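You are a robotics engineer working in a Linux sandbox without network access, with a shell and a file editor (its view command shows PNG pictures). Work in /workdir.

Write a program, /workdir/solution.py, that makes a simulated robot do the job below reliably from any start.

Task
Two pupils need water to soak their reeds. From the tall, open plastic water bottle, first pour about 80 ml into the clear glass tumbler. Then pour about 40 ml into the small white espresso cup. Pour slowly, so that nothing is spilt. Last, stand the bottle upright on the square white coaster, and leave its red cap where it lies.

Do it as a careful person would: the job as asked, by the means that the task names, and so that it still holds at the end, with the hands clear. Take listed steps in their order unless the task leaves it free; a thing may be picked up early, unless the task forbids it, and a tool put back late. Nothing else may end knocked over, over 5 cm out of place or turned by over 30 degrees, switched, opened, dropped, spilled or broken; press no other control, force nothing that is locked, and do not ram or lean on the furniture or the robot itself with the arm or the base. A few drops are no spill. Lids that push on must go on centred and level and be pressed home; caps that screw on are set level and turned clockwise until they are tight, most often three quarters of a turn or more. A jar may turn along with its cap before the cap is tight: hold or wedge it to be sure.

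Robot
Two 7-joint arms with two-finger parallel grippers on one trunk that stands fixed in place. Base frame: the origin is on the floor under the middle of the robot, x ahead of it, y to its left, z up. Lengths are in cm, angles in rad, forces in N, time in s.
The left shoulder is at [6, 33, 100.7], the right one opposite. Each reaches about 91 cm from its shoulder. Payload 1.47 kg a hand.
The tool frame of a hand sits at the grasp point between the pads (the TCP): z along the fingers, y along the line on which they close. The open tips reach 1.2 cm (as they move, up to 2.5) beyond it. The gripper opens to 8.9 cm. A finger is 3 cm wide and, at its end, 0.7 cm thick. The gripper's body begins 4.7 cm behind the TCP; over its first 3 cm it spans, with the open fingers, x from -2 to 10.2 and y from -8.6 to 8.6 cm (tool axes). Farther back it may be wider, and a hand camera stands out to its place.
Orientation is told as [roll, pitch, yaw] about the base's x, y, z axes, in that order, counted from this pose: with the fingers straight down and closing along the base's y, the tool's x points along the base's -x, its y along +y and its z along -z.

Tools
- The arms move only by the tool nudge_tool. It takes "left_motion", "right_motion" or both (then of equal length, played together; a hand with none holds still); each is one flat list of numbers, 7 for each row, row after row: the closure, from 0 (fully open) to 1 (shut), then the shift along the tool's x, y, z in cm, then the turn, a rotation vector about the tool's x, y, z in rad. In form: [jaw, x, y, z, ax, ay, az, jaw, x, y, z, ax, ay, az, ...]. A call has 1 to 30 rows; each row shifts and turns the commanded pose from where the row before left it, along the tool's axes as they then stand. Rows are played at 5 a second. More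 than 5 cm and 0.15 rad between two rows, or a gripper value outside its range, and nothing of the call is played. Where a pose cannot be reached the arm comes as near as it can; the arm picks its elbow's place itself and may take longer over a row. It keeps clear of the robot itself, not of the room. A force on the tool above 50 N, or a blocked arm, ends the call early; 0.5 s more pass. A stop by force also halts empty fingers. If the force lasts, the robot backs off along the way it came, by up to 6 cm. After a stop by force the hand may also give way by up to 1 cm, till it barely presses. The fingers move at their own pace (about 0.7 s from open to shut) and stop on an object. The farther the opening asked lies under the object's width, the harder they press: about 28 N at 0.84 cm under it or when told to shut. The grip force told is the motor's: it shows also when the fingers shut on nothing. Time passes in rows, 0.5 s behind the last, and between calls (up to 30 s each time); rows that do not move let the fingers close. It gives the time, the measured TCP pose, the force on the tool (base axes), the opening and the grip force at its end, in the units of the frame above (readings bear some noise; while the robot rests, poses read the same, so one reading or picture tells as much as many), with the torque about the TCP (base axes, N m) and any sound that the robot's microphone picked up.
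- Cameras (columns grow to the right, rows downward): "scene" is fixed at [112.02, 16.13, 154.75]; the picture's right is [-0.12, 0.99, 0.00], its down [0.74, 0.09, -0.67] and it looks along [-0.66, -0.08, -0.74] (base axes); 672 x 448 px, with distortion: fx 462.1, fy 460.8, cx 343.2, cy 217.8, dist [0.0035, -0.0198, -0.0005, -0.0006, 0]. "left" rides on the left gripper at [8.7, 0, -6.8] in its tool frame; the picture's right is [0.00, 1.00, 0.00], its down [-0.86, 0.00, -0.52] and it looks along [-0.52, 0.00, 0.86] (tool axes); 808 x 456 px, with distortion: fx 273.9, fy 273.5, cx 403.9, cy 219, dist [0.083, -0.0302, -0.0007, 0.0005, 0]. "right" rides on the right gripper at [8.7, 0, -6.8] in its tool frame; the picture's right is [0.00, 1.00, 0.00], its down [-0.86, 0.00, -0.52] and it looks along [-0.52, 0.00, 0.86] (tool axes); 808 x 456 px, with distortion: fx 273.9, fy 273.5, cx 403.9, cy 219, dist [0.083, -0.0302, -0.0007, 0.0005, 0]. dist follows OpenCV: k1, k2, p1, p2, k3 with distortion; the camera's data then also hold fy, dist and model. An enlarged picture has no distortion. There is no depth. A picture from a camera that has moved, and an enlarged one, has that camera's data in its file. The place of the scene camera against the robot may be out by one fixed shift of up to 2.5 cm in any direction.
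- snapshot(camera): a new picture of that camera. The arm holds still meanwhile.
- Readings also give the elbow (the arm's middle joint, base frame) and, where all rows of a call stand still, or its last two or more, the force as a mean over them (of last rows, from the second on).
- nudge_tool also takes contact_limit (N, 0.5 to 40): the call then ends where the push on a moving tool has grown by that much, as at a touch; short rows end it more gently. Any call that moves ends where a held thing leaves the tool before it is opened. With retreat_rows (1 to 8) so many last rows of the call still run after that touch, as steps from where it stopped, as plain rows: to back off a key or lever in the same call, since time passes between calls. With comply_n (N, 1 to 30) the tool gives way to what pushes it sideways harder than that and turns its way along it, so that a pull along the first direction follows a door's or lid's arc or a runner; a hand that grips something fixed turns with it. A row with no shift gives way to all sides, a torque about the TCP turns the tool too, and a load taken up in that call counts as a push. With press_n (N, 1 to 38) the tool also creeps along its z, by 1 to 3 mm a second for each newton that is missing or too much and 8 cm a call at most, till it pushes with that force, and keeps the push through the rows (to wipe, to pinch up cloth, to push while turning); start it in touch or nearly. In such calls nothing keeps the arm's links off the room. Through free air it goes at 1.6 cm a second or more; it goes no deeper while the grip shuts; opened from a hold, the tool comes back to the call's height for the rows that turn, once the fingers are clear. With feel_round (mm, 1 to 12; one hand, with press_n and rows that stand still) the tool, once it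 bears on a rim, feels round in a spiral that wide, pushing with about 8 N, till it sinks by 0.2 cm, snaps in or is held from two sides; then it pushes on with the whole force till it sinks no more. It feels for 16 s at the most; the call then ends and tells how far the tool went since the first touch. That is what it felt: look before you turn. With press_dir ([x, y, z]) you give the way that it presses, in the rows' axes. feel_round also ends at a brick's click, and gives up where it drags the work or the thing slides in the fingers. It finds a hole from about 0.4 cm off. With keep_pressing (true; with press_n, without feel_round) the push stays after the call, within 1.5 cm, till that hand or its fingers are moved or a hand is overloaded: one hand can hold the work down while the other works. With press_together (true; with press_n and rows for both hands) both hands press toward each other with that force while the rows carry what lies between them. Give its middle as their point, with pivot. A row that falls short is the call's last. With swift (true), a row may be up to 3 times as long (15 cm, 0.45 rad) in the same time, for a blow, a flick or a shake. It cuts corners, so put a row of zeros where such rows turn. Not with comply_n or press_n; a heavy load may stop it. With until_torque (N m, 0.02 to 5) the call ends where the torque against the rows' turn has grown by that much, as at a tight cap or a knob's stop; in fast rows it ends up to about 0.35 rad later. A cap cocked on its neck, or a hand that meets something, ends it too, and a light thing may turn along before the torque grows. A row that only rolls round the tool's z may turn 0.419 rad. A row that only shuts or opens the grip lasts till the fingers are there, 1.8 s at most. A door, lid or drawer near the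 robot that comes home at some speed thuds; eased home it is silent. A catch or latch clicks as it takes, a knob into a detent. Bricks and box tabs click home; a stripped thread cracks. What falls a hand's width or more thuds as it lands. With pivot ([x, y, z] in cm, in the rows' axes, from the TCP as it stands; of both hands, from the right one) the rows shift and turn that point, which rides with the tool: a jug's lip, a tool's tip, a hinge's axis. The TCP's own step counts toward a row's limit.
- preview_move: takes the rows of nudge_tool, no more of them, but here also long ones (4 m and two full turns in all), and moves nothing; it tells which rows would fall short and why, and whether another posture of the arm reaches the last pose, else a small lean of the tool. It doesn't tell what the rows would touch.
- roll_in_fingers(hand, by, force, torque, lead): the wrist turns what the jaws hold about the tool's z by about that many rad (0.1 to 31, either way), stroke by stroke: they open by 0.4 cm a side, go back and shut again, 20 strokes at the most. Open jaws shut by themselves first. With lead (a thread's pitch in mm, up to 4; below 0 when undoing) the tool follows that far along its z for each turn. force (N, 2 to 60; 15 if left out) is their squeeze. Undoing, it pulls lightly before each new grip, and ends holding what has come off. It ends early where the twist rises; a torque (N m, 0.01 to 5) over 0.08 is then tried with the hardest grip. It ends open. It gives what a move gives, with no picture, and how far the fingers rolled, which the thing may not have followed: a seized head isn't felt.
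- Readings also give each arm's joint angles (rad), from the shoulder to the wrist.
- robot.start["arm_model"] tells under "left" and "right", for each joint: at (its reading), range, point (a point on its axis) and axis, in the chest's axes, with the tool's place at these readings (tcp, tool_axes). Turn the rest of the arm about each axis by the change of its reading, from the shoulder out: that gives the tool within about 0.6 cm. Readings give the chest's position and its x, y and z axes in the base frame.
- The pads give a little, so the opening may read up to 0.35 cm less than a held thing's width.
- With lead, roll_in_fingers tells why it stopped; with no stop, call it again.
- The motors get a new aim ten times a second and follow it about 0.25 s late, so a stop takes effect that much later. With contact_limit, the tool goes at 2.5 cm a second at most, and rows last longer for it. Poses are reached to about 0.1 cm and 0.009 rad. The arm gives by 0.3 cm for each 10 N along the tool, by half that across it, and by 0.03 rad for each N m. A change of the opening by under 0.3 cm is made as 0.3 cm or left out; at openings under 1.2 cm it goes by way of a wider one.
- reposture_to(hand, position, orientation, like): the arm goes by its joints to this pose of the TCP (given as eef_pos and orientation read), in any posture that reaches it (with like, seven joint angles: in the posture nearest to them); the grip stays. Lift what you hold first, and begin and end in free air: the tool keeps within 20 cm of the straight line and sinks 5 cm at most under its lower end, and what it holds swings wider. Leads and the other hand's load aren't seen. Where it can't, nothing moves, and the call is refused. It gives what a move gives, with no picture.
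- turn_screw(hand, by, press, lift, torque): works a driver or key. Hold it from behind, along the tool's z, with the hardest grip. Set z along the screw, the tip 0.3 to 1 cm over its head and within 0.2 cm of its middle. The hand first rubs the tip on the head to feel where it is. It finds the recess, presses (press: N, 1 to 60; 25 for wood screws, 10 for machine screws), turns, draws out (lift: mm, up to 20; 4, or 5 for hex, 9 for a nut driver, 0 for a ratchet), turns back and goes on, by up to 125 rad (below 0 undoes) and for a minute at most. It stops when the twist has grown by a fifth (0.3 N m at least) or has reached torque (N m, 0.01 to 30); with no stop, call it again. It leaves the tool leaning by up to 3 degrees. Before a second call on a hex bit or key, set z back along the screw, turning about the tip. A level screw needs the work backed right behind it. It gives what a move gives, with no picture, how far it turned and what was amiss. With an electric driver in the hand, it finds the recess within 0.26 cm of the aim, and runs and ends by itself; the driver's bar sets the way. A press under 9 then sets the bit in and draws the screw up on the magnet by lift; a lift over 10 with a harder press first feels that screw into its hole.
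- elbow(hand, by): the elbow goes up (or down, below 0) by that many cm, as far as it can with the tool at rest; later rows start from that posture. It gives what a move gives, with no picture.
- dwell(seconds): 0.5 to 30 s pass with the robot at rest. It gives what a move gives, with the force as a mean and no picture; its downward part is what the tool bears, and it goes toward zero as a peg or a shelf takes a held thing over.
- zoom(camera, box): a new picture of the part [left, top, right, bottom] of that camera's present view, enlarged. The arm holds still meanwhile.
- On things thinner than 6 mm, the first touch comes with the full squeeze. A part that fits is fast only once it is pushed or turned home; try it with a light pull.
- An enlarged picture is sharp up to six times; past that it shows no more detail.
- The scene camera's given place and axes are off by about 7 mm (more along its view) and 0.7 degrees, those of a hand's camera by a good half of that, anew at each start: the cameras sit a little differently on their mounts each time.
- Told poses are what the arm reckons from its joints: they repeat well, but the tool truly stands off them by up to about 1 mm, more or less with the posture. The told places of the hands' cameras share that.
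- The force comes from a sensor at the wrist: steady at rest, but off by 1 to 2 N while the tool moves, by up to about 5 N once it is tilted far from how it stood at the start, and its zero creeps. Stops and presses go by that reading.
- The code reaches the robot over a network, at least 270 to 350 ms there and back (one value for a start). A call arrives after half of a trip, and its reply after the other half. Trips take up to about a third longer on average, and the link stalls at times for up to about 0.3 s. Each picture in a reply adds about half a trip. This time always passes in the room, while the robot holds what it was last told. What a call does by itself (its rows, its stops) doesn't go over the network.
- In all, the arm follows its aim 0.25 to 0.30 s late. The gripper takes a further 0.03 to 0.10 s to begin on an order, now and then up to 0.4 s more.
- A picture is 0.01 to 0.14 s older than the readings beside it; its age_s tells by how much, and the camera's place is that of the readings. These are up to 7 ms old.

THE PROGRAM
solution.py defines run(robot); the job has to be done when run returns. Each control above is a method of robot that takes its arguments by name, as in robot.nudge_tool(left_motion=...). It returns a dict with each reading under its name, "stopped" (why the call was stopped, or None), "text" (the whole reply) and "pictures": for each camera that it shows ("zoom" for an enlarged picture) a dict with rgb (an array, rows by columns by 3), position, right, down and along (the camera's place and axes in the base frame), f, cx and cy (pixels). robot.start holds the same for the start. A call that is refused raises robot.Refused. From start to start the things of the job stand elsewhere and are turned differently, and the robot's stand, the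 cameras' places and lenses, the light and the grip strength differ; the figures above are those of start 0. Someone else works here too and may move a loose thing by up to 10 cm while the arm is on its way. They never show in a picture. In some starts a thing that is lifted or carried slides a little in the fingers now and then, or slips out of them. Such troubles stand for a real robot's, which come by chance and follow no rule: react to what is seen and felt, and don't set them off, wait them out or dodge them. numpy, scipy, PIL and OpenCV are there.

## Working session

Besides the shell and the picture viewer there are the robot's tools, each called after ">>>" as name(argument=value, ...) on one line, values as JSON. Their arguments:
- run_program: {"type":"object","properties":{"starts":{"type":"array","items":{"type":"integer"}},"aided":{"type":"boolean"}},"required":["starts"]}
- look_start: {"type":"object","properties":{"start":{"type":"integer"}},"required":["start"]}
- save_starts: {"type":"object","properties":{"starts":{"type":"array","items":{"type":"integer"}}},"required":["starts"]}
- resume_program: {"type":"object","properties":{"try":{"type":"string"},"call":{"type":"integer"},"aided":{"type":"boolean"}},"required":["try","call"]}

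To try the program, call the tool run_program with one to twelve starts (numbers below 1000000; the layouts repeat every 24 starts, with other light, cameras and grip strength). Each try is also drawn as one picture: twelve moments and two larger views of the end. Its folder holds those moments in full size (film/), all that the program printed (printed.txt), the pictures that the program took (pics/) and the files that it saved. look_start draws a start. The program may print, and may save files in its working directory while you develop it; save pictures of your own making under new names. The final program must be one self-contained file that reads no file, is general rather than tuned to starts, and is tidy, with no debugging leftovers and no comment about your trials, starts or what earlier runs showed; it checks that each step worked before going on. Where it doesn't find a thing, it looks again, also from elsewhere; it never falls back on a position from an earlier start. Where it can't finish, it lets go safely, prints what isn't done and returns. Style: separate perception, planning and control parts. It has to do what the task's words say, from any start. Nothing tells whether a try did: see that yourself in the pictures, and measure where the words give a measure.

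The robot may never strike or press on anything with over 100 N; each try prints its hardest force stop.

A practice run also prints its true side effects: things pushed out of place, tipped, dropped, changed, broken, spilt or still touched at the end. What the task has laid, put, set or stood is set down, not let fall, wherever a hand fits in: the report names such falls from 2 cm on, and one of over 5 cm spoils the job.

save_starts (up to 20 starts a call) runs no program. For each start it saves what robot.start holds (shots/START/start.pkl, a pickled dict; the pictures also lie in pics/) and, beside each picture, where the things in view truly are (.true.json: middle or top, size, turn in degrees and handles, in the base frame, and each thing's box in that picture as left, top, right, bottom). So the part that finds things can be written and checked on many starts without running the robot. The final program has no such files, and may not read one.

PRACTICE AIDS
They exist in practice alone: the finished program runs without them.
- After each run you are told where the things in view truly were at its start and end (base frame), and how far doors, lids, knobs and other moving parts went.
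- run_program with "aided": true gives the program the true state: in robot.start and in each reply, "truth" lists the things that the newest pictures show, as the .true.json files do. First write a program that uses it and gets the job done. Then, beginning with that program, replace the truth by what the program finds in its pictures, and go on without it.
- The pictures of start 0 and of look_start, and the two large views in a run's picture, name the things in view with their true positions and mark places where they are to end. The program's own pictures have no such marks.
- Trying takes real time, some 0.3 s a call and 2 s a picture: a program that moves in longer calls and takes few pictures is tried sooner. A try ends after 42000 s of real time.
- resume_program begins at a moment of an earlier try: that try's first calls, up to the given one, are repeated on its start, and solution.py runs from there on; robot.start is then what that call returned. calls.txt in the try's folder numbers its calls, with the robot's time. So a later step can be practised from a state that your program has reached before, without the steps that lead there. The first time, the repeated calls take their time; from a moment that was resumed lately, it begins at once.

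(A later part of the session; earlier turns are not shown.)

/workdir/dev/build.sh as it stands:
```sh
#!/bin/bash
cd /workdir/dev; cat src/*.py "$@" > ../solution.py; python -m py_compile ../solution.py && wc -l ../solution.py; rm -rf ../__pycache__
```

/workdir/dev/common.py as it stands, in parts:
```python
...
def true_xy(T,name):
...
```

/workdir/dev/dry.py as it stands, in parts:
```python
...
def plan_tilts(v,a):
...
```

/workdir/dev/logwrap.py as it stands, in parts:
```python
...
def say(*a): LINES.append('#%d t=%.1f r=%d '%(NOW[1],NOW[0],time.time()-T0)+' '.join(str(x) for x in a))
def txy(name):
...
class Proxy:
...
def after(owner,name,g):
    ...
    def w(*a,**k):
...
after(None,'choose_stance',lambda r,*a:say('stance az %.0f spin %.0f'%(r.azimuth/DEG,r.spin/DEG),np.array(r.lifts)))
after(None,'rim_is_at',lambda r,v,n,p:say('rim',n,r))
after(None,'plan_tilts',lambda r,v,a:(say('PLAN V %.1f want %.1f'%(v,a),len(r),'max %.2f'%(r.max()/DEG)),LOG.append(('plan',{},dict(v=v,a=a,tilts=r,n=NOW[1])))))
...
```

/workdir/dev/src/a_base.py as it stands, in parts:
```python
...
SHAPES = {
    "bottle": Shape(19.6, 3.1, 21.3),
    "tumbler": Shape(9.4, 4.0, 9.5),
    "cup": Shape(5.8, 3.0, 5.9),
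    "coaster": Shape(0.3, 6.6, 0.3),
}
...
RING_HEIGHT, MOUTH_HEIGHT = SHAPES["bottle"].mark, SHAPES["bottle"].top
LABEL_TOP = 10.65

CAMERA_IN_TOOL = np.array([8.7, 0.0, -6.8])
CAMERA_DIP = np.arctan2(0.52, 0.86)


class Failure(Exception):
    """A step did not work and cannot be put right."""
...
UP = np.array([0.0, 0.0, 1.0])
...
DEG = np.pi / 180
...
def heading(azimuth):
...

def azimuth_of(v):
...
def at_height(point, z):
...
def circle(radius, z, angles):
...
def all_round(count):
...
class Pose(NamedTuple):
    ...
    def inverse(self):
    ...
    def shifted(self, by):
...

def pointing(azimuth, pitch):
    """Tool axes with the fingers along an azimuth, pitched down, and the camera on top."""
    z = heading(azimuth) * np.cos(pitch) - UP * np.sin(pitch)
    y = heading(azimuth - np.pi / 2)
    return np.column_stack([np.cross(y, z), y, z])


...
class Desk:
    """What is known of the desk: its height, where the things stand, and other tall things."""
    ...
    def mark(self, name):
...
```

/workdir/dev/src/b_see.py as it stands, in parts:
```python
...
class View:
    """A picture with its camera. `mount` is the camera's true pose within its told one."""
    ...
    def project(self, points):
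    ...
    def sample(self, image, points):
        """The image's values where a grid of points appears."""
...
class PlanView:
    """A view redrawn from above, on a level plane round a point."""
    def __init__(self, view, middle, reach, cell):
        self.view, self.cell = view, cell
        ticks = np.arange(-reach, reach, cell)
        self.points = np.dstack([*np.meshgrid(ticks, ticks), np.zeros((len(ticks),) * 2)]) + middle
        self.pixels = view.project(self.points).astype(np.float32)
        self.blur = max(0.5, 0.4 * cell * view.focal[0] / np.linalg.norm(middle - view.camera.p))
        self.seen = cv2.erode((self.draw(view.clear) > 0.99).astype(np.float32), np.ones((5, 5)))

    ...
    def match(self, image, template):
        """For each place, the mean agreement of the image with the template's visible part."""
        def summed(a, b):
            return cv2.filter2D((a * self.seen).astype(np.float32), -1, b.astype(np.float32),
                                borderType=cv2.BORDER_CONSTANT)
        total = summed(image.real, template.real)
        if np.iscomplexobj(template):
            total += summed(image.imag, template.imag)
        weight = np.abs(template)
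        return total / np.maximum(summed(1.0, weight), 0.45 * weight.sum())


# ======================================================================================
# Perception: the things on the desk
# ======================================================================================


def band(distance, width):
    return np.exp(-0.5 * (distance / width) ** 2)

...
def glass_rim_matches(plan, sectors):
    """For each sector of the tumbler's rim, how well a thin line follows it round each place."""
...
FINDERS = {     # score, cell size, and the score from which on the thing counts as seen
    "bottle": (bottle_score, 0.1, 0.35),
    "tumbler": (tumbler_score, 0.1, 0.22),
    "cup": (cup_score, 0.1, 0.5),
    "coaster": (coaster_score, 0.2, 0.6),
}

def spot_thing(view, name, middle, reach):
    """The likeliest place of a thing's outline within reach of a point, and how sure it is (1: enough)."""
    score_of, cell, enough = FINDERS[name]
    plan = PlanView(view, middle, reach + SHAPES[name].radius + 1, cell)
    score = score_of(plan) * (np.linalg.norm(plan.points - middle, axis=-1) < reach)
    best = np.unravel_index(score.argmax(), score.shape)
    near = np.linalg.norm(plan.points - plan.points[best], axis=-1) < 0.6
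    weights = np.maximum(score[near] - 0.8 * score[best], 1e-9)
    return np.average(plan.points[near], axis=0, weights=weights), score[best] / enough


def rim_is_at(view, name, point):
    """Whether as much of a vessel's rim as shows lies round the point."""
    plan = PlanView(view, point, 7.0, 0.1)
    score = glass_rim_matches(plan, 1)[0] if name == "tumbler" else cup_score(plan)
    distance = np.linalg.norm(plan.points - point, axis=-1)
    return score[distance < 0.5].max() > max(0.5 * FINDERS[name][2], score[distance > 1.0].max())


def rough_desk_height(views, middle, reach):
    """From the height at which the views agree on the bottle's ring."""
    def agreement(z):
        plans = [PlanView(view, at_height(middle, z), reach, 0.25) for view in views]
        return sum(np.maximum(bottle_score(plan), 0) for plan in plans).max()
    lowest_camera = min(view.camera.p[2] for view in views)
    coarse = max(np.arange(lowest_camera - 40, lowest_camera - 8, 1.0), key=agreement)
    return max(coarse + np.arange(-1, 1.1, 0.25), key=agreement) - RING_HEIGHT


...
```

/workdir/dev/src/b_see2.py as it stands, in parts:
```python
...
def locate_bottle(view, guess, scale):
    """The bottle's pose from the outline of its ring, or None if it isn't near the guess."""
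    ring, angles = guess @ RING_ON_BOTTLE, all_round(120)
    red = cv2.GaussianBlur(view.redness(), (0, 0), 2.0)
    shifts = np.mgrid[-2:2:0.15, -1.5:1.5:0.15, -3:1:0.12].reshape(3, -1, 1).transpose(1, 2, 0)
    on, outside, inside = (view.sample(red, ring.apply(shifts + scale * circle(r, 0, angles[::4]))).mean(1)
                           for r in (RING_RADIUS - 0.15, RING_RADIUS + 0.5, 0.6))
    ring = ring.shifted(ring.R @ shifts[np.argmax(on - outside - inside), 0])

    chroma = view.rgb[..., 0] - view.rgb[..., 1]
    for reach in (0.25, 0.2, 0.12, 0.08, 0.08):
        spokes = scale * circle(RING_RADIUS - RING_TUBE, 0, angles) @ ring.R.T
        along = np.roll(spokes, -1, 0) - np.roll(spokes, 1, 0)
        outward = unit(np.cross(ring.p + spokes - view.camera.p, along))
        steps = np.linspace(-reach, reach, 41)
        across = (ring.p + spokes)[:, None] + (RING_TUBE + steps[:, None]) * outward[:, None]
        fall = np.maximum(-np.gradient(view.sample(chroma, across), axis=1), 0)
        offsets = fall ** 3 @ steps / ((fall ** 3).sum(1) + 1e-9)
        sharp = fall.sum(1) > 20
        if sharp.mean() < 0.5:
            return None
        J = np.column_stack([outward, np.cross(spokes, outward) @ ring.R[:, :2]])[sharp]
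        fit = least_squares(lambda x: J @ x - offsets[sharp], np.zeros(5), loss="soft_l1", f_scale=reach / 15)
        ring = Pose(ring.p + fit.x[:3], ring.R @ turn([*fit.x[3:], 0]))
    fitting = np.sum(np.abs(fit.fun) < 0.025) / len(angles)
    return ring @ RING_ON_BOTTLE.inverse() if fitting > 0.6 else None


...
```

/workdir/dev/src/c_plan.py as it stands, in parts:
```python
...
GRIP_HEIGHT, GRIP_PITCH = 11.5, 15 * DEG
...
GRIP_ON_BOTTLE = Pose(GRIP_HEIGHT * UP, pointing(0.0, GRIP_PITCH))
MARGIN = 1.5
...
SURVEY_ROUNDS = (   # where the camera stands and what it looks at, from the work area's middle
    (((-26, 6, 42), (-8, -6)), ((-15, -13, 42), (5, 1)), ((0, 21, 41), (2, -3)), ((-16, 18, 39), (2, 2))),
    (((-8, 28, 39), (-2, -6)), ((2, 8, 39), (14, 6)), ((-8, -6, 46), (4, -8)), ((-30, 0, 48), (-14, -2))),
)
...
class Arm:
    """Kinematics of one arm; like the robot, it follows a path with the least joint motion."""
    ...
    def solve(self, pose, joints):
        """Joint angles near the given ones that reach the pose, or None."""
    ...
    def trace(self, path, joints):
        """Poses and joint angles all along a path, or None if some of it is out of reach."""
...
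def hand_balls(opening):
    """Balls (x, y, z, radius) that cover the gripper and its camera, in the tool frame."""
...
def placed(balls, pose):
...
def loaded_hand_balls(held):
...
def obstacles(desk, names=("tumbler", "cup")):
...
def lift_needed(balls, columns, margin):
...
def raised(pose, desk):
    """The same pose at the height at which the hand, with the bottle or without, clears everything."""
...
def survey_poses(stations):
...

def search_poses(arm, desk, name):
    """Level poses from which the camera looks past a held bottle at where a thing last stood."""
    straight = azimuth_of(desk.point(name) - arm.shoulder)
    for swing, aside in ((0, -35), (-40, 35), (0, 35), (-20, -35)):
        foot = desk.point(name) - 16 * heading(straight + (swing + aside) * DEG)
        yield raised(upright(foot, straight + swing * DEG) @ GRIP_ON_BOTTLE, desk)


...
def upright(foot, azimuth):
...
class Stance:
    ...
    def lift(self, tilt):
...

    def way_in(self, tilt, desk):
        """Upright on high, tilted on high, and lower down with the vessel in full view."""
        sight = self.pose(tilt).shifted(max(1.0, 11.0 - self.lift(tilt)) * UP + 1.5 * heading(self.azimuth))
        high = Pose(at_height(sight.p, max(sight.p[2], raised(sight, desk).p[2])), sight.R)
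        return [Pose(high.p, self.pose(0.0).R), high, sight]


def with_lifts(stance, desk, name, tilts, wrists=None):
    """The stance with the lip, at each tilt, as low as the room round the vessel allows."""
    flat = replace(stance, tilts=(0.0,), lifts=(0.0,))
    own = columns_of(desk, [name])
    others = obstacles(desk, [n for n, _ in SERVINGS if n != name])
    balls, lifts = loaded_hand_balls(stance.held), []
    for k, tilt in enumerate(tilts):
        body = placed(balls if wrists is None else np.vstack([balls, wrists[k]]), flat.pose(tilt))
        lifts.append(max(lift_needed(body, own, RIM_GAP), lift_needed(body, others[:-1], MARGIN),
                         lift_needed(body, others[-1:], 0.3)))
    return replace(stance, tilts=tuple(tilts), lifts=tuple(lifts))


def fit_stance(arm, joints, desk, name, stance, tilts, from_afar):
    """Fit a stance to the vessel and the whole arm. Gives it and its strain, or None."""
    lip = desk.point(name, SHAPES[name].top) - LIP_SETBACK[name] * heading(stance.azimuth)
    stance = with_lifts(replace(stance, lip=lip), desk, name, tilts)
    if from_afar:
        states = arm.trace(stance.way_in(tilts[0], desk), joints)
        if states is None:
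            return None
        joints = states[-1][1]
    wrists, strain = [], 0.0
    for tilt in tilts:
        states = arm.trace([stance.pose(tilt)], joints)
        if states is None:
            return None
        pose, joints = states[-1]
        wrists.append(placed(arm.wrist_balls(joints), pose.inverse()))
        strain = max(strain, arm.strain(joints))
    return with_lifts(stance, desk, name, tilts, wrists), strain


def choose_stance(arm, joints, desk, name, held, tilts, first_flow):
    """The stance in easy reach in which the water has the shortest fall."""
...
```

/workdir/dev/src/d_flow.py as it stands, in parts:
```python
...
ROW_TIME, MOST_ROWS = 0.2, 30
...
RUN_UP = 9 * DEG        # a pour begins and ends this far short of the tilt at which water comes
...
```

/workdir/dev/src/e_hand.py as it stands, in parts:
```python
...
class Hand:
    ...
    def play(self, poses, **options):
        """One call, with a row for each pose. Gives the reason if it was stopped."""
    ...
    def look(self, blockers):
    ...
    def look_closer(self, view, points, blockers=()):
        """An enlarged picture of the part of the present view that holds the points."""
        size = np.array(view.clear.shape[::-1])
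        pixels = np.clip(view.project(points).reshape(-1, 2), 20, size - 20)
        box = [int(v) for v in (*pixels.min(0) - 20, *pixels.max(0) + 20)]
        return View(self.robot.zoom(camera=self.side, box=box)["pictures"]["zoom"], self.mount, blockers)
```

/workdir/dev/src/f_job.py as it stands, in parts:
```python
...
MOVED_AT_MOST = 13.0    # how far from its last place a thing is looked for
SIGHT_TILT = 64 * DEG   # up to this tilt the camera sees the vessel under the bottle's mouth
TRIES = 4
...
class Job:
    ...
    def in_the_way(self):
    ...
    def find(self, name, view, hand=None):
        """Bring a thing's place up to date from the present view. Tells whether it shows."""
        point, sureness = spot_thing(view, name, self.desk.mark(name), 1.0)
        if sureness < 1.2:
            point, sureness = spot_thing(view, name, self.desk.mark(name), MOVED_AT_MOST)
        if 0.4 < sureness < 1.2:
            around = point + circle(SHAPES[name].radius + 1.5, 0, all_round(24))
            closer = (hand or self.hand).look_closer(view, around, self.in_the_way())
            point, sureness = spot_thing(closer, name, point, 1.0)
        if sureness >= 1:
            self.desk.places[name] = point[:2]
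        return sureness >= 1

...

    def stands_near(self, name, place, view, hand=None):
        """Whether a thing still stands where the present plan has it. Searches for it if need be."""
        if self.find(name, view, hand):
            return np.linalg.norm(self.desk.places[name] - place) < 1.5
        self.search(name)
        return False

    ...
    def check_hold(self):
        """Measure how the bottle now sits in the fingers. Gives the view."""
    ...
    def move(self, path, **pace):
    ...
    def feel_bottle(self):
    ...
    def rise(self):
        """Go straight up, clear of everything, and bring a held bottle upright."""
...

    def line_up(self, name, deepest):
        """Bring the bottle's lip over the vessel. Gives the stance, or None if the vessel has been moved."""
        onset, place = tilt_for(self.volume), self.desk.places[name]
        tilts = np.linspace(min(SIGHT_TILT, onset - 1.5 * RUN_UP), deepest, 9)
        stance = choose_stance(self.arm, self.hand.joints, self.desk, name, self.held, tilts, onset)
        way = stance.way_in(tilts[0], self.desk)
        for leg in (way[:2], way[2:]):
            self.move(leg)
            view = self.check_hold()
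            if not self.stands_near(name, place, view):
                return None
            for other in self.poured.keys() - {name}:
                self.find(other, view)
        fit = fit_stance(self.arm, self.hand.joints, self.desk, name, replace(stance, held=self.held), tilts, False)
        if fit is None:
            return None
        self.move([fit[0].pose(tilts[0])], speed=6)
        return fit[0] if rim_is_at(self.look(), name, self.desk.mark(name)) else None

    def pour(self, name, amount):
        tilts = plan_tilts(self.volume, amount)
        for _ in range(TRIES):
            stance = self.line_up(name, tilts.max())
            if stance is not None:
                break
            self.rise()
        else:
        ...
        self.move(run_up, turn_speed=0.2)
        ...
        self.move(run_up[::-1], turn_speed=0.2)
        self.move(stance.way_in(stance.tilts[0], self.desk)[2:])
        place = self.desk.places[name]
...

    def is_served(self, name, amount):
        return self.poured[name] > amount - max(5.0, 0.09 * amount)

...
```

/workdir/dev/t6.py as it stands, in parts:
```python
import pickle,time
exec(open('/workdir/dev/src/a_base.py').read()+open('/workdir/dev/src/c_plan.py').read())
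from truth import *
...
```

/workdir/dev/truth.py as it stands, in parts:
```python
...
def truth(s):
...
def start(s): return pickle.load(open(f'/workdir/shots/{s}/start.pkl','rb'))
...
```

```bash
cd /workdir/dev && python - <<'EOF'
s=open('src/a_base.py').read()
s=s.replace('''CAMERA_IN_TOOL = np.array([8.7, 0.0, -6.8])
CAMERA_DIP = np.arctan2(0.52, 0.86)

''','')
s=s.replace('''def pointing(azimuth''','''CAMERA_ON_TOOL = Pose(np.array([8.7, 0.0, -6.8]), np.array([[0, -0.854, -0.52], [1, 0, 0], [0, -0.52, 0.854]]))
CAMERA_DIP = np.arccos(CAMERA_ON_TOOL.R[2, 2])


def pointing(azimuth''').replace('LABEL_TOP = 10.65\n\n\nclass','LABEL_TOP = 10.65\n\n\nclass')
open('src/a_base.py','w').write(s)
s=open('src/c_plan.py').read()
s=s.replace('CAMERA_IN_TOOL','CAMERA_ON_TOOL.p')
a=s.index('def search_poses'); b=s.index('# =====',a)
s=s[:a]+'''def looking_past_bottle(pose, point, aside, down):
    """The pose shifted, at its height, till the point shows at these slopes from the camera's axis."""
    camera = pose @ CAMERA_ON_TOOL
    ray = camera.R @ [aside, down, 1.0]
    return pose.shifted(point - camera.p - ray * (point[2] - camera.p[2]) / ray[2])


def search_poses(arm, desk, name):
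    """Level poses, to the left of where a thing last stood, from which a held bottle does not hide it."""
    straight = azimuth_of(desk.point(name) - arm.shoulder)
    for swing, aside, down in ((-10, 0.95, 0.35), (-30, 0.75, 0.15), (10, 1.15, 0.45), (-45, 0.95, 0.3)):
        level = raised(Pose(np.zeros(3), pointing(straight + swing * DEG, GRIP_PITCH)), desk)
        yield looking_past_bottle(level, desk.mark(name), aside, down)


'''+s[b:]
a=s.index('    def way_in'); b=s.index('def with_lifts')
s=s[:a]+'''    def way_in(self, tilt, desk):
        """Upright on high, tilted there with the vessel in full view, then over the vessel and down."""
        low = self.pose(tilt).shifted(max(1.0, 11.0 - self.lift(tilt)) * UP + 1.5 * heading(self.azimuth))
        over = max(low, raised(low, desk), key=lambda pose: pose.p[2])
        high = looking_past_bottle(over, self.lip, np.sign(self.spin), -0.2)
        return [Pose(high.p, self.pose(0.0).R), high, over, low]


'''+s[b:]
open('src/c_plan.py','w').write(s)

s=open('src/b_see.py').read()
a=s.index('def spot_thing'); b=s.index('def rough_desk_height')
s=s[:a]+'''def spot_thing(view, name, middle, reach):
    """The likeliest place of a thing's outline within reach of a point, and how sure it is (1: enough)."""
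    score_of, cell, enough = FINDERS[name]
    plan = PlanView(view, middle, reach + SHAPES[name].radius + 1, cell)
    point, score = plan.peak(score_of(plan), reach)
    return point, score / enough


def confirm_thing(view, name, expected):
    """The thing's exact place if as much of it as shows is where it is expected, else None."""
    score_of, cell, enough = FINDERS[name]
    plan = PlanView(view, expected, SHAPES[name].radius + 4, cell)
    point, score = plan.peak(glass_rim_matches(plan, 1)[0] if name == "tumbler" else score_of(plan), 3.0)
    return point if score > 0.7 * enough and np.linalg.norm(point - expected) < 0.8 else None


def share_in_view(view, name, point):
    return view.sample(view.clear, point + circle(SHAPES[name].radius, 0, all_round(36)[None])).mean()


'''+s[b:]
s=s.replace('''        return total / np.maximum(summed(1.0, weight), 0.45 * weight.sum())
''','''        return total / np.maximum(summed(1.0, weight), 0.45 * weight.sum())

    def peak(self, score, reach):
        """Where the score is highest within reach of the middle, and its value."""
        score = score * (np.linalg.norm(self.points - self.middle, axis=-1) < reach)
        best = np.unravel_index(score.argmax(), score.shape)
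        near = np.linalg.norm(self.points - self.points[best], axis=-1) < 0.6
        weights = np.maximum(score[near] - 0.8 * score[best], 1e-9)
        return np.average(self.points[near], axis=0, weights=weights), score[best]
''').replace('self.view, self.cell = view, cell','self.view, self.middle, self.cell = view, middle, cell')
open('src/b_see.py','w').write(s)

s=open('src/b_see2.py').read()
s=s.replace('''    fitting = np.sum(np.abs(fit.fun) < 0.025) / len(angles)
''','''    fitting = np.sum(np.abs(fit.fun) < 0.025) / len(angles)
''').replace('fitting > 0.6','fitting > 0.5')
open('src/b_see2.py','w').write(s)

s=open('src/f_job.py').read()
a=s.index('        point, sureness = spot_thing(view, name, self.desk.mark(name), 1.0)'); b=s.index('    def stands_near')
s=s[:a]+'''        point = confirm_thing(view, name, self.desk.mark(name))
        if point is None:
            point, sureness = spot_thing(view, name, self.desk.mark(name), MOVED_AT_MOST)
            if 0.5 < sureness < 1.2:
                around = point + circle(SHAPES[name].radius + 1, 0, all_round(24))
                closer = (hand or self.hand).look_closer(view, around, self.in_the_way())
                point, sureness = spot_thing(closer, name, point, 1.0)
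            if sureness < 1:
                return False
        self.desk.places[name] = point[:2]
        return True

    def search(self, name):
        """Look for a thing that has gone out of sight, from one side after another."""
        self.rise()
        poses = survey_poses(sum(SURVEY_ROUNDS, ())) if self.held is None else search_poses(self.arm, self.desk, name)
        for pose in poses:
            if self.arm.trace([pose], self.hand.joints):
                self.move([pose])
                if self.find(name, self.look()):
                    return
        raise Failure(f"the {name} is no longer to be seen")

'''+s[b:]
s=s.replace('''        return fit[0] if rim_is_at(self.look(), name, self.desk.mark(name)) else None
''','''        view, rim = self.look(), self.desk.mark(name)
        gone = share_in_view(view, name, rim) > 0.3 and confirm_thing(view, name, rim) is None
        return None if gone else fit[0]
''').replace('self.move(stance.way_in(stance.tilts[0], self.desk)[2:])','self.move(stance.way_in(stance.tilts[0], self.desk)[-1:])')
open('src/f_job.py','w').write(s)
s=open('src/e_hand.py').read()
s=s.replace('''        pixels = np.clip(view.project(points).reshape(-1, 2), 20, size - 20)
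''','''        pixels = view.project(points).reshape(-1, 2)
        pixels = np.clip(pixels[pixels[:, 0] > -size[0]], 20, size - 20)
''')
open('src/e_hand.py','w').write(s)
s=open('logwrap.py').read()
s=s.replace("after(None,'rim_is_at',lambda r,v,n,p:say('rim',n,r))","after(None,'confirm_thing',lambda r,v,n,p:say('   confirm',n,'share %.2f'%share_in_view(v,n,p),None if r is None else r[:2]-txy(n)))")
open('logwrap.py','w').write(s)
EOF
cat >> common.py <<'EOF'
def load(R):
    L=pickle.load(open(f'/workdir/runs/{R}/log.pkl','rb')); return [l for l in L if l[0] not in ('plan','gauge')],L
def lview(R,n,calls=None,cam=None,block=True):
    e=(calls or load(R)[0])[n][2]; cam=cam or next(iter(e['cams'])); c=dict(e['cams'][cam]); c['rgb']=cv2.imread(f'/workdir/runs/{R}/my_{n:03d}_{cam}.png')[...,::-1]
    b=hand_balls(e['opening']) if e['held'] is None else loaded_hand_balls(Pose(*e['held']))
    return View(c,Pose(*e['rmount' if cam=='right' else 'mount']),placed(b,Pose(*e['tool'])) if block else ()),e
EOF
cat > t18.py <<'EOF'
from common import *
from truth import start,truth
for R,ns in (('007_start4',(46,48)),('006_start3',(44,46,48,50))):
  for n in ns:
    v,e=lview(R,n); P=at_height(true_xy(e['true'],'tumbler'),84.45)
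    plan=PlanView(v,P,8,0.1); print(R,n,share_in_view(v,'tumbler',P),plan.peak(glass_rim_matches(plan,1)[0],3),P)
v,e=lview('007_start4',48); c=dict(e['cams']['left'],rgb=v.rgb)
def share(pose,name,P,held):
    cam=pose@CAMERA_ON_TOOL; c.update(position=cam.p,right=cam.R[:,0],down=cam.R[:,1],along=cam.R[:,2])
    return round(float(share_in_view(View(c,v.mount,placed(loaded_hand_balls(held),pose)),name,P)),2)
held=GRIP_ON_BOTTLE.inverse()
for s in range(12):
    T=truth(s); arm=Arm(start(s),'left')
    if 'tumbler' not in T: continue
    d=Desk(75.,{n:true_xy(T,n) for n in SHAPES},np.array([[55,-12,1,90.]]))
    q=arm.solve(raised(upright(d.point('bottle'),-0.6)@GRIP_ON_BOTTLE,d),np.array([0.05,0.54,0.3,1.93,0.56,-0.71,-0.7]))
    for name in ('tumbler','cup'):
        tl=np.linspace(64,92,9)*DEG; st=choose_stance(arm,q,d,name,held,tl,85*DEG); w=st.way_in(tl[0],d)
        q=arm.trace(w[:1],q)[-1][1]
        print(s,name,round(st.azimuth/DEG),round(st.spin/DEG),w[1].p-w[2].p,[share(p,name,d.mark(name),held) for p in (w[1],w[3],st.pose(tl[0]))],'search',[(share(p,name,d.mark(name),held),p.p[:2].round().tolist(),bool(arm.trace([p],q))) for p in search_poses(arm,d,name)])
EOF
python t18.py
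```

```text
007_start4 46 0.7222222 (array([90.64, 20.11, 84.45]), np.float64(0.5889509894123948)) [90.9  20.3  84.45]
007_start4 48 0.43626064 (array([90.66, 20.14, 84.45]), np.float64(0.5446308456052347)) [90.9  20.3  84.45]
006_start3 44 1.0 (array([81.3 , 20.35, 84.45]), np.float64(0.4828707954936524)) [81.5  20.3  84.45]
006_start3 46 0.7741089 (array([81.46, 20.33, 84.45]), np.float64(0.5825444750140325)) [81.5  20.3  84.45]
006_start3 48 0.24967448 (array([81.48, 20.37, 84.45]), np.float64(0.2642491839428034)) [81.5  20.3  84.45]
006_start3 50 0.14756945 (array([81.39, 20.32, 84.45]), np.float64(0.18750520798598833)) [81.5  20.3  84.45]
0 tumbler -92 50 [3.39 0.76 0.  ] [0.75, 0.48, 0.17] search [(1.0, [85.0, 55.0], True), (1.0, [88.0, 56.0], False), (1.0, [77.0, 57.0], True), (1.0, [103.0, 51.0], False)]
0 cup -100 50 [3.49 0.37 0.  ] [1.0, 0.73, 0.4] search [(1.0, [73.0, 51.0], True), (1.0, [77.0, 51.0], True), (1.0, [65.0, 54.0], True), (1.0, [93.0, 44.0], False)]
1 tumbler -102 50 [3.47 0.13 0.  ] [0.75, 0.48, 0.18] search [(1.0, [82.0, 42.0], True), (1.0, [86.0, 42.0], True), (1.0, [75.0, 45.0], True), (1.0, [99.0, 35.0], False)]
1 cup -94 50 [3.44 0.73 0.  ] [1.0, 0.75, 0.42] search [(1.0, [87.0, 55.0], True), (1.0, [91.0, 56.0], False), (1.0, [78.0, 57.0], True), (1.0, [107.0, 50.0], False)]
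2 tumbler -79 50 [3.14 1.5  0.  ] [0.78, 0.46, 0.22] search [(1.0, [91.0, 37.0], True), (1.0, [95.0, 37.0], False), (1.0, [84.0, 40.0], True), (1.0, [108.0, 29.0], False)]
2 cup -93 50 [3.43 0.78 0.  ] [1.0, 0.75, 0.42] search [(1.0, [86.0, 56.0], True), (1.0, [89.0, 57.0], False), (1.0, [77.0, 59.0], True), (1.0, [106.0, 52.0], False)]
3 tumbler -95 50 [3.42 0.6  0.  ] [0.75, 0.44, 0.17] search [(1.0, [83.0, 52.0], True), (1.0, [86.0, 52.0], False), (1.0, [75.0, 54.0], True), (1.0, [100.0, 47.0], False)]
3 cup -99 50 [3.49 0.45 0.  ] [1.0, 0.73, 0.4] search [(1.0, [73.0, 52.0], True), (1.0, [77.0, 53.0], True), (1.0, [64.0, 55.0], True), (1.0, [92.0, 46.0], False)]
4 tumbler -81 62 [-1.34  0.76  0.  ] [0.75, 0.58, 0.17] search [(1.0, [91.0, 52.0], True), (1.0, [95.0, 52.0], False), (1.0, [84.0, 54.0], True), (1.0, [109.0, 48.0], False)]
4 cup -88 50 [3.33 1.12 0.  ] [1.0, 0.74, 0.42] search [(1.0, [86.0, 47.0], True), (1.0, [90.0, 48.0], False), (1.0, [78.0, 50.0], True), (1.0, [106.0, 41.0], False)]
5 tumbler -98 50 [3.46 0.38 0.  ] [0.78, 0.46, 0.17] search [(1.0, [76.0, 48.0], True), (1.0, [79.0, 49.0], True), (1.0, [68.0, 51.0], True), (1.0, [93.0, 43.0], False)]
5 cup -81 62 [-2.03  0.75  0.  ] [1.0, 0.78, 0.5] search [(1.0, [92.0, 55.0], False), (1.0, [95.0, 56.0], False), (1.0, [83.0, 57.0], True), (1.0, [111.0, 51.0], False)]
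6 tumbler -103 50 [3.48 0.07 0.  ] [0.75, 0.47, 0.25] search [(1.0, [84.0, 40.0], True), (1.0, [88.0, 40.0], False), (1.0, [77.0, 43.0], True), (1.0, [101.0, 33.0], False)]
6 cup -91 50 [3.38 0.95 0.  ] [1.0, 0.73, 0.4] search [(1.0, [81.0, 61.0], True), (1.0, [85.0, 62.0], False), (1.0, [72.0, 62.0], True), (1.0, [101.0, 57.0], False)]
7 tumbler -102 62 [-0.99  1.19  0.  ] [0.73, 0.58, 0.33] search [(1.0, [90.0, 40.0], True), (1.0, [93.0, 40.0], False), (1.0, [83.0, 43.0], True), (1.0, [107.0, 34.0], False)]
7 cup -89 62 [-1.91  1.01  0.  ] [1.0, 0.75, 0.5] search [(1.0, [85.0, 62.0], True), (1.0, [89.0, 64.0], False), (1.0, [76.0, 64.0], True), (1.0, [105.0, 60.0], False)]
8 tumbler -90 50 [3.36 0.89 0.  ] [0.78, 0.47, 0.22] search [(1.0, [85.0, 41.0], True), (1.0, [88.0, 41.0], False), (1.0, [78.0, 44.0], True), (1.0, [102.0, 35.0], False)]
8 cup -91 50 [3.4  0.91 0.  ] [1.0, 0.74, 0.4] search [(1.0, [83.0, 60.0], True), (1.0, [87.0, 61.0], False), (1.0, [74.0, 62.0], True), (1.0, [103.0, 56.0], False)]
9 tumbler -89 62 [-1.23  0.93  0.  ] [0.75, 0.58, 0.24] search [(1.0, [93.0, 40.0], True), (1.0, [97.0, 40.0], False), (1.0, [86.0, 43.0], True), (1.0, [110.0, 34.0], False)]
9 cup -93 50 [3.42 0.8  0.  ] [1.0, 0.75, 0.41] search [(1.0, [86.0, 57.0], True), (1.0, [89.0, 58.0], False), (1.0, [77.0, 59.0], True), (1.0, [106.0, 53.0], False)]
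10 tumbler -104 50 [3.48 0.06 0.  ] [0.75, 0.47, 0.22] search [(1.0, [84.0, 39.0], True), (1.0, [88.0, 40.0], False), (1.0, [77.0, 43.0], True), (1.0, [101.0, 32.0], False)]
10 cup -93 62 [-1.83  1.15  0.  ] [1.0, 0.78, 0.47] search [(1.0, [87.0, 57.0], True), (1.0, [91.0, 58.0], False), (1.0, [78.0, 59.0], True), (1.0, [107.0, 53.0], False)]
11 tumbler -93 62 [-1.14  1.03  0.  ] [0.72, 0.58, 0.17] search [(1.0, [88.0, 52.0], True), (1.0, [92.0, 53.0], False), (1.0, [81.0, 54.0], True), (1.0, [106.0, 48.0], False)]
11 cup -100 50 [3.5  0.37 0.  ] [1.0, 0.73, 0.4] search [(1.0, [81.0, 49.0], True), (1.0, [85.0, 49.0], True), (1.0, [73.0, 52.0], True), (1.0, [100.0, 42.0], False)]
```

```bash
cd /workdir/dev && python - <<'EOF'
s=open('src/c_plan.py').read()
s=s.replace('''        low = self.pose(tilt).shifted(max(1.0, 11.0 - self.lift(tilt)) * UP + 1.5 * heading(self.azimuth))
''','''        low = self.pose(tilt).shifted(max(1.0, 10.0 - self.lift(tilt)) * UP + 3.0 * heading(self.azimuth))
        low = low.shifted(lift_needed(placed(loaded_hand_balls(self.held), low), obstacles(desk), MARGIN) * UP)
''').replace('np.sign(self.spin), -0.2)','0.88 * np.sign(self.spin), -0.3)')
s=s.replace('((-10, 0.95, 0.35), (-30, 0.75, 0.15), (10, 1.15, 0.45), (-45, 0.95, 0.3))','((5, 0.9, 0.4), (-15, 0.75, 0.3), (25, 1.05, 0.45), (40, 0.85, 0.2))')
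open('src/c_plan.py','w').write(s)
s=open('src/f_job.py').read()
a=s.index('    def line_up'); b=s.index('    def is_served')
s=s[:a]+'''    def line_up(self, name, first, deepest):
        """Bring the lip over the vessel, at the first tilt. Gives the stance, or None if the vessel was moved."""
        place = self.desk.places[name]
        tilts = np.linspace(min(SIGHT_TILT, first - 4 * DEG), deepest, 9)
        stance = choose_stance(self.arm, self.hand.joints, self.desk, name, self.held, tilts, first + RUN_UP)
        way = stance.way_in(self.desk)
        for leg in (way[:2], way[2:]):
            self.move(leg)
            view = self.check_hold()
            if not self.stands_near(name, place, view):
                return None
            for other in self.poured.keys() - {name}:
                self.find(other, view)
        fit = fit_stance(self.arm, self.hand.joints, self.desk, name, replace(stance, held=self.held), tilts, False)
        if fit is None:
            return None
        self.move(fit[0].run_up(first), speed=6, turn_speed=0.2)
        view, rim = self.check_hold(), self.desk.mark(name)
        if share_in_view(view, name, rim) > 0.3 and confirm_thing(view, name, rim) is None:
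            return None
        return replace(fit[0], held=self.held)

    def pour(self, name, amount):
        tilts = plan_tilts(self.volume, amount)
        for _ in range(TRIES):
            stance = self.line_up(name, tilts[0], tilts.max())
            if stance is not None:
                break
            self.rise()
        else:
            raise Failure(f"could not bring the bottle over the {name}")
        for first in range(0, len(tilts), MOST_ROWS):
            if self.hand.play([stance.pose(tilt) for tilt in tilts[first:first + MOST_ROWS]]):
                break
        self.feel_bottle()
        self.move(stance.run_up(tilts[0])[::-1] + stance.way_in(self.desk)[-1:], speed=7, turn_speed=0.25)
        place = self.desk.places[name]
        if self.find(name, self.check_hold()) and np.linalg.norm(self.desk.places[name] - place) > 1.5:
            print(f"The {name} was moved during the pour; some water may have missed it.")
        self.rise()

'''+s[b:]
open('src/f_job.py','w').write(s)
s=open('src/c_plan.py').read()
s=s.replace('''    def way_in(self, tilt, desk):
        """Upright on high, tilted there with the vessel in full view, then over the vessel and down."""
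''','''    def run_up(self, tilt):
        return [self.pose(t) for t in np.linspace(self.tilts[0], tilt, 4)]

    def way_in(self, desk):
        """Upright on high, tilted there with the vessel in full view, then over the vessel and down."""
        tilt = self.tilts[0]
''').replace('stance.way_in(tilts[0], desk)','stance.way_in(desk)')
open('src/c_plan.py','w').write(s)
EOF
sed -i 's/way_in(tl\[0\],d)/way_in(d)/; s/range(12)/(0,4,5,7)/' t18.py; python t18.py | tail -8; ./build.sh logwrap.py verify.py
```

```text
0 tumbler -92 50 [0.84 3.23 0.  ] [1.0, 0.64, 0.17] search [(1.0, [78.0, 51.0], True), (1.0, [84.0, 50.0], True), (1.0, [70.0, 51.0], True), (1.0, [57.0, 40.0], True)]
0 cup -100 50 [1.   3.36 0.  ] [1.0, 0.69, 0.4] search [(1.0, [65.0, 48.0], True), (1.0, [72.0, 46.0], True), (1.0, [56.0, 48.0], True), (1.0, [40.0, 39.0], False)]
4 tumbler -81 62 [-4.42  2.46  0.  ] [1.0, 0.61, 0.17] search [(1.0, [85.0, 48.0], True), (1.0, [90.0, 47.0], True), (1.0, [76.0, 48.0], True), (1.0, [63.0, 38.0], True)]
4 cup -88 50 [0.25 3.5  0.  ] [1.0, 0.69, 0.42] search [(1.0, [79.0, 44.0], True), (1.0, [85.0, 42.0], True), (1.0, [69.0, 45.0], True), (1.0, [53.0, 35.0], True)]
5 tumbler -98 50 [1.19 3.11 0.  ] [1.0, 0.65, 0.17] search [(1.0, [69.0, 45.0], True), (1.0, [74.0, 44.0], True), (1.0, [60.0, 46.0], True), (1.0, [46.0, 37.0], True)]
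5 cup -81 62 [-5.5   2.48  0.  ] [1.0, 1.0, 0.5] search [(1.0, [84.0, 51.0], True), (1.0, [90.0, 50.0], True), (1.0, [74.0, 51.0], True), (1.0, [59.0, 40.0], True)]
7 tumbler -102 50 [1.38 3.03 0.  ] [1.0, 0.64, 0.25] search [(1.0, [83.0, 38.0], True), (1.0, [88.0, 36.0], True), (1.0, [74.0, 39.0], True), (1.0, [60.0, 31.0], True)]
7 cup -89 50 [0.33 3.49 0.  ] [1.0, 0.7, 0.39] search [(1.0, [78.0, 58.0], True), (1.0, [84.0, 57.0], True), (1.0, [68.0, 57.0], True), (1.0, [54.0, 44.0], True)]
1412 ../solution.py
```

>>> run_program(starts=[4], aided=true)

```text
start 4: the program ran to its end; ended at 378 s after 164 calls; force stops 0; side effects: none; picture: runs/008_start4/film.png
truly, at the start (base frame, cm): water bottle middle [69.9, 1.8, 85.6], turned 135.0 degrees; tumbler middle [90.9, 20.3, 79.9], turned 132.0 degrees; espresso cup middle [81.1, 12.5, 78.1], turned 169.0 degrees; coaster middle [47.4, -4.1, 75.1], turned -45.0 degrees; cork phone stand middle [60.8, -9.2, 81.6], turned 60.0 degrees; glasses case middle [62.6, 10.9, 76.8], turned 53.0 degrees
truly, at the end (base frame, cm): water bottle middle [70.4, 2.1, 85.6], turned 123.0 degrees; tumbler middle [90.9, 20.3, 79.9], turned 132.0 degrees; espresso cup middle [81.1, 12.5, 78.1], turned 169.0 degrees; coaster middle [47.4, -4.1, 75.1], turned -45.0 degrees; glasses case middle [62.6, 10.9, 76.8], turned 53.0 degrees; mouse mat middle [84.1, 19.1, 75.1], turned 45.0 degrees; bottle cap middle [82.0, -2.8, 75.8], turned 45.0 degrees; cork phone stand middle [60.8, -9.2, 81.6], turned 60.0 degrees; computer mouse middle [73.5, -10.6, 76.8], turned 145.0 degrees; usb hub cord middle [89.0, -4.7, 75.3]; usb stick middle [101.8, 1.4, 78.5], turned 135.0 degrees; usb hub middle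 [101.8, 1.4, 75.9], turned 135.0 degrees; black laptop end key middle [82.8, -18.4, 76.7], slid to -0.0 (shut 0.0, open 0.2); black laptop send key middle [81.4, -19.7, 76.7], slid to -0.0 (shut 0.0, open 0.2)
truly, parts that move: black laptop print key slides from 0 (shut) to 2 (open) mm: -0 at the start, -0 to -0 on the way, -0 at the end; black laptop backup key slides from 0 (shut) to 2 (open) mm: -0 at the start, -0 to -0 on the way, -0 at the end; black laptop send key slides from 0 (shut) to 2 (open) mm: -0 at the start, -0 to -0 on the way, -0 at the end; black laptop end key slides from 0 (shut) to 2 (open) mm: -0 at the start, -0 to -0 on the way, -0 at the end; black laptop power button slides from 0 (shut) to 2 (open) mm: -0 at the start, -0 to -0 on the way, -0 at the end; black laptop right key slides from 0 (shut) to 2 (open) mm: -0 at the start, -0 to -0 on the way, -0 at the end; black laptop delete key slides from 0 (shut) to 2 (open) mm: -0 at the start, -0 to -0 on the way, -0 at the end; black laptop enter key slides from 0 (shut) to 2 (open) mm: -0 at the start, -0 to -0 on the way, -0 at the end
Taking the bottle again: the bottle slipped out of the fingers.
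Cannot finish: could not bring the bottle over the cup.
Done: 80 ml into the tumbler (73 ml poured).
NOT done: 40 ml into the cup (35 ml poured).
NOT done: the bottle stood on the coaster.
real 1235 sim 376.6
```

```bash
cd /workdir && tail -n +12 runs/008_start4/trace.txt | sed 's/ q \[.*//; s/np.float64//g' | cut -c1-170
```

```text
#34 t=84.2 r=145 width 5.56 5.51
#36 t=89.9 r=156   hold [ 0.07  0.06 -0.05] [0.18 0.08 0.03] 5.51 11.8 err [-0.09  0.12  0.12]
#37 t=92.7 r=160 STOPPED stopped in row 7 (left hand): the held thing left the tool; the commanded pose is now the measured one
#45 t=106.3 r=177    confirm bottle share 1.00 [-0.07 -0.1 ]
#46 t=107.8 r=179 side -34 swing -8
#48 t=111.9 r=183 elbow [-2.1  -0.09  2.26  2.53 -0.59 -0.85  0.38] [ 12.51  29.91 129.61] 1, 2.014, -3.019] right_elbow: [3.7, -51.51, 123.9] chest position: [0.0, 0.0, 
#49 t=111.9 r=185    confirm bottle share 1.00 [-0.1  -0.06]
#51 t=114.1 r=188   ring (array([-0.33,  0.1 ,  0.31]), array([-0.16, -0.08]))
#53 t=117.0 r=193   ring (array([-0.1 ,  0.01,  0.09]), array([ 0.43, -0.13]))
#55 t=119.6 r=197   ring (array([-0.13,  0.03,  0.15]), array([-0.52,  0.05]))
#57 t=122.2 r=201   ring (array([-0.1 ,  0.03,  0.14]), array([-0.13, -0.2 ]))
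#59 t=124.5 r=204   ring (array([-0.12,  0.08,  0.11]), array([-0.15, -0.2 ]))
#61 t=127.0 r=208   ring (array([-0.13,  0.08,  0.12]), array([-0.28, -0.22]))
#67 t=133.9 r=222 width 5.595 5.47
#69 t=140.5 r=235   hold [ 0.09  0.05 -0.02] [ 0.04 -0.16  0.02] 5.47 10.4 err [-0.04  0.11  0.16]
#71 t=144.4 r=243   hold [ 0.1   0.04 -0.06] [ 0.06 -0.19  0.02] 5.47 11.0 err [-0.08  0.13  0.16]
#72 t=144.4 r=246   lines [ 8.08 10.5 ]
#72 t=144.4 r=246   level ((8.27), (228.8))
#74 t=148.7 r=253   hold [ 0.06  0.   -0.06] [ 0.01 -0.06  0.02] 5.47 10.1 err [-0.12  0.14  0.1 ]
#75 t=148.7 r=256   lines [ 8.18 10.58]
#75 t=148.7 r=256   level ((8.26), (228.6))
#75 t=148.7 r=256 GAUGE 228.68886160406302
#76 t=148.7 r=260   hold [ 0.07 -0.01 -0.04] [ 0.01 -0.07  0.02] 5.47 10.1 err [-0.12  0.12  0.12]
#76 t=148.7 r=260 PLAN V 228.7 want 80.0 44 max 91.31
#76 t=148.7 r=261 stance az -69 spin 62 [5.3  4.2  3.07 1.92 1.59 1.4  1.21 1.06 0.96]
#79 t=162.2 r=284   hold [ 0.07  0.01 -0.  ] [ 0.06 -0.07  0.02] 5.47 11.0 err [-0.08 -0.1   0.19]
#79 t=162.2 r=284    confirm tumbler share 1.00 [-0.26 -0.19]
#79 t=162.2 r=284    confirm cup share 0.00 None
#79 t=162.2 r=284    spot cup 13.0 0.16 [7.65 7.64]
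#81 t=166.5 r=293   hold [ 0.07  0.07 -0.06] [ 0.12 -0.12  0.02] 5.47 11.1 err [-0.12 -0.02  0.18]
#81 t=166.5 r=293    confirm tumbler share 0.66 [-0.15 -0.1 ]
#81 t=166.5 r=293    confirm cup share 0.00 None
#81 t=166.5 r=294    spot cup 13.0 0.15 [7.79 7.4 ]
#83 t=170.6 r=323   hold [ 0.13  0.06 -0.03] [ 0.09 -0.03  0.02] 5.47 10.9 err [-0.05 -0.14  0.13]
#87 t=184.9 r=611   hold [ 0.11  0.04 -0.05] [ 0.17 -0.12  0.01] 5.47 10.4 err [-0.03 -0.08  0.16]
#87 t=184.9 r=611    confirm tumbler share 0.71 [-0.18 -0.11]
#89 t=193.4 r=630   hold [ 0.09  0.03 -0.04] [ 0.05 -0.15  0.02] 5.47 10.3 err [-0.16  0.08  0.08]
#90 t=193.4 r=633   lines [ 5.52 10.52]
#90 t=193.4 r=633   level ((5.71), (156.4))
#92 t=197.6 r=641   hold [-0.03  0.02 -0.62] [-0.06 -2.56  0.02] 5.47 10.5 err [-0.17  0.01  0.1 ]
#93 t=197.6 r=644   lines [ 5.32 10.5 ]
#93 t=197.6 r=644   level ((5.64), (154.5))
#93 t=197.6 r=644 GAUGE 155.44605149122867
#94 t=197.6 r=648   hold [-0.03  0.03 -0.62] [-0.1  -2.54  0.02] 5.47 10.5 err [-0.17  0.01  0.1 ]
#94 t=197.6 r=648 PLAN V 155.4 want 40.0 32 max 93.18
#94 t=197.6 r=649 stance az -75 spin 50 [8.9  7.73 6.52 5.28 4.01 2.73 1.77 1.22 0.93]
#96 t=207.7 r=666   hold [-0.04  0.03 -0.6 ] [ 0.41 -2.46  0.03] 5.47 10.9 err [-0.03 -0.09  0.13]
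#96 t=207.7 r=666    confirm cup share 1.00 [-0.24 -0.15]
#96 t=207.7 r=666    confirm tumbler share 0.00 None
#96 t=207.7 r=666    spot tumbler 13.0 0.44 [-8.22 -9.53]
#98 t=212.2 r=675   hold [-0.    0.07 -0.61] [ 0.18 -2.71  0.03] 5.47 10.8 err [ 0.02 -0.04  0.19]
#98 t=212.2 r=675    confirm cup share 0.64 [-0.2  -0.07]
#98 t=212.2 r=675    confirm tumbler share 0.00 None
#98 t=212.2 r=675    spot tumbler 13.0 0.05 [-10.25  -7.58]
#100 t=216.3 r=684   hold [-0.05  0.07 -0.62] [ 0.15 -2.61  0.03] 5.47 10.6 err [ 0.03 -0.05  0.14]
#104 t=228.1 r=867   hold [ 0.    0.06 -0.62] [ 0.16 -2.72  0.03] 5.47 10.4 err [-0.   -0.04  0.15]
#104 t=228.1 r=867    confirm cup share 0.65 [-0.21 -0.05]
#106 t=235.3 r=882   hold [-0.06  0.05 -0.65] [-0.   -2.51  0.02] 5.47 10.9 err [-0.13  0.06  0.16]
#107 t=235.3 r=885   lines [ 4.28 10.54]
#107 t=235.3 r=885   level ((4.44), (120.7))
#109 t=239.6 r=893   hold [-0.07  0.08 -0.62] [ 0.07 -2.58  0.02] 5.47 10.6 err [-0.08  0.13  0.12]
#110 t=239.6 r=896   lines [ 4.28 10.54]
#110 t=239.6 r=896   level ((4.44), (120.6))
#110 t=239.6 r=896 GAUGE 120.64668170832513
#111 t=239.6 r=900   hold [-0.07  0.09 -0.62] [ 0.07 -2.58  0.02] 5.47 10.6 err [-0.08  0.14  0.12]
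#111 t=239.6 r=900 PLAN V 120.6 want 5.2 20 max 92.93
#111 t=239.6 r=901 stance az -75 spin 50 [8.9  7.74 6.54 5.31 4.06 2.78 1.88 1.32 0.95]
#113 t=248.7 r=915   hold [-0.04  0.07 -0.65] [ 0.13 -2.63  0.03] 5.47 10.4 err [-0.04 -0.01  0.14]
#113 t=248.7 r=915    confirm cup share 1.00 [-0.25 -0.12]
#113 t=248.7 r=915    confirm tumbler share 0.00 None
#113 t=248.7 r=916    spot tumbler 13.0 0.43 [-8.13 -9.35]
#115 t=253.2 r=926   hold [-0.1   0.09 -0.8 ] [  0.03 -12.68   0.02] 5.47 10.3 err [-0.   -0.07  0.18]
#115 t=253.2 r=926    confirm cup share 0.65 [-0.21 -0.07]
#115 t=253.2 r=926    confirm tumbler share 0.00 None
#115 t=253.2 r=926    spot tumbler 13.0 0.04 [-9.74 -6.52]
#117 t=257.7 r=946   hold [-0.02  0.05 -0.83] [ -0.28 -12.71  -0.01] 5.47 10.4 err [ 0.01 -0.17  0.07]
#117 t=257.7 r=946    confirm cup share 0.31 None
#119 t=267.2 r=974 stance az -75 spin 50 [8.9  7.74 6.54 5.31 4.06 2.78 1.94 1.38 0.95]
#121 t=272.7 r=987   hold [-0.05 -0.   -0.84] [ -0.2 -12.9  -0. ] 5.47 10.8 err [ 0.06 -0.1   0.17]
#121 t=272.7 r=987    confirm cup share 1.00 [-0.26 -0.17]
#121 t=272.7 r=987    confirm tumbler share 0.30 None
#121 t=272.7 r=988    spot tumbler 13.0 0.44 [-7.01 -7.19]
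#123 t=277.1 r=998   hold [-0.1   0.1  -0.81] [ -0.   -12.52   0.01] 5.47 10.6 err [ 0.02 -0.06  0.22]
#123 t=277.1 r=998    confirm cup share 0.61 [-0.22 -0.1 ]
#123 t=277.1 r=998    confirm tumbler share 0.24 [ 0.13 -0.07]
#125 t=281.0 r=1006   hold [ 0.01 -0.   -0.84] [ -0.17 -12.88  -0.  ] 5.47 10.7 err [ 0.01 -0.11  0.07]
#125 t=281.0 r=1006    confirm cup share 0.31 None
#127 t=290.6 r=1059 stance az -75 spin 50 [8.9  7.74 6.54 5.31 4.06 2.78 1.88 1.32 0.95]
#129 t=296.2 r=1072   hold [-0.04  0.04 -0.82] [ -0.21 -12.93  -0.01] 5.47 10.8 err [ 0.01 -0.1   0.1 ]
#129 t=296.2 r=1072    confirm cup share 1.00 [-0.26 -0.13]
#129 t=296.2 r=1072    confirm tumbler share 0.27 None
#129 t=296.2 r=1073    spot tumbler 13.0 0.29 [-6.38 -9.  ]
#131 t=300.5 r=1083   hold [-0.08  0.08 -0.83] [  0.03 -12.69   0.01] 5.47 10.4 err [ 0.02 -0.05  0.13]
#131 t=300.5 r=1083    confirm cup share 1.00 [-0.24 -0.04]
#131 t=300.5 r=1083    confirm tumbler share 0.83 [0.13 0.05]
#133 t=304.5 r=1093   hold [-0.    0.03 -0.85] [ -0.19 -12.91  -0.  ] 5.47 10.8 err [ 0.   -0.14  0.08]
#133 t=304.5 r=1093    confirm cup share 0.31 None
#135 t=314.1 r=1113 stance az -75 spin 50 [8.9  7.74 6.54 5.31 4.06 2.78 1.92 1.36 0.95]
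#137 t=319.8 r=1126   hold [-0.    0.04 -0.83] [ -0.12 -13.     0.  ] 5.47 10.9 err [ 0.03 -0.14  0.07]
#137 t=319.8 r=1126    confirm cup share 1.00 [-0.24 -0.17]
#137 t=319.8 r=1126    confirm tumbler share 0.29 [-0.27 -0.19]
#139 t=323.9 r=1136   hold [-0.07  0.05 -0.84] [ -0.09 -12.67   0.  ] 5.47 10.9 err [-0.03 -0.11  0.18]
#139 t=323.9 r=1136    confirm cup share 0.64 [-0.19 -0.1 ]
#139 t=323.9 r=1136    confirm tumbler share 0.18 [ 0.2  -0.12]
#141 t=327.9 r=1146   hold [-0.12  0.02 -0.79] [ -0.1  -12.95   0.01] 5.47 10.7 err [ 0.05 -0.11  0.11]
#141 t=327.9 r=1146    confirm cup share 0.31 None
#144 t=338.8 r=1169 side -42 swing -16
#146 t=342.9 r=1178   hold [-0.04  0.09 -0.84] [  0.03 -15.74   0.02] 5.47 10.5 err [0.01 0.02 0.13]
#148 t=349.5 r=1190 force -1.36 [70.73  1.86 88.93]
#149 t=353.8 r=1198 STOPPED stopped in row 17 (left hand): the force on the tool changed by as much as was asked; the commanded pose now lies on the row's line, as far al
#150 t=355.6 r=1201 force -0.05 [70.64  1.9  87.5 ]
#158 t=368.7 r=1223 VERIFY tumbler
#161 t=372.9 r=1229 VERIFY tumbler
#164 t=376.6 r=1235 VERIFY cup
```

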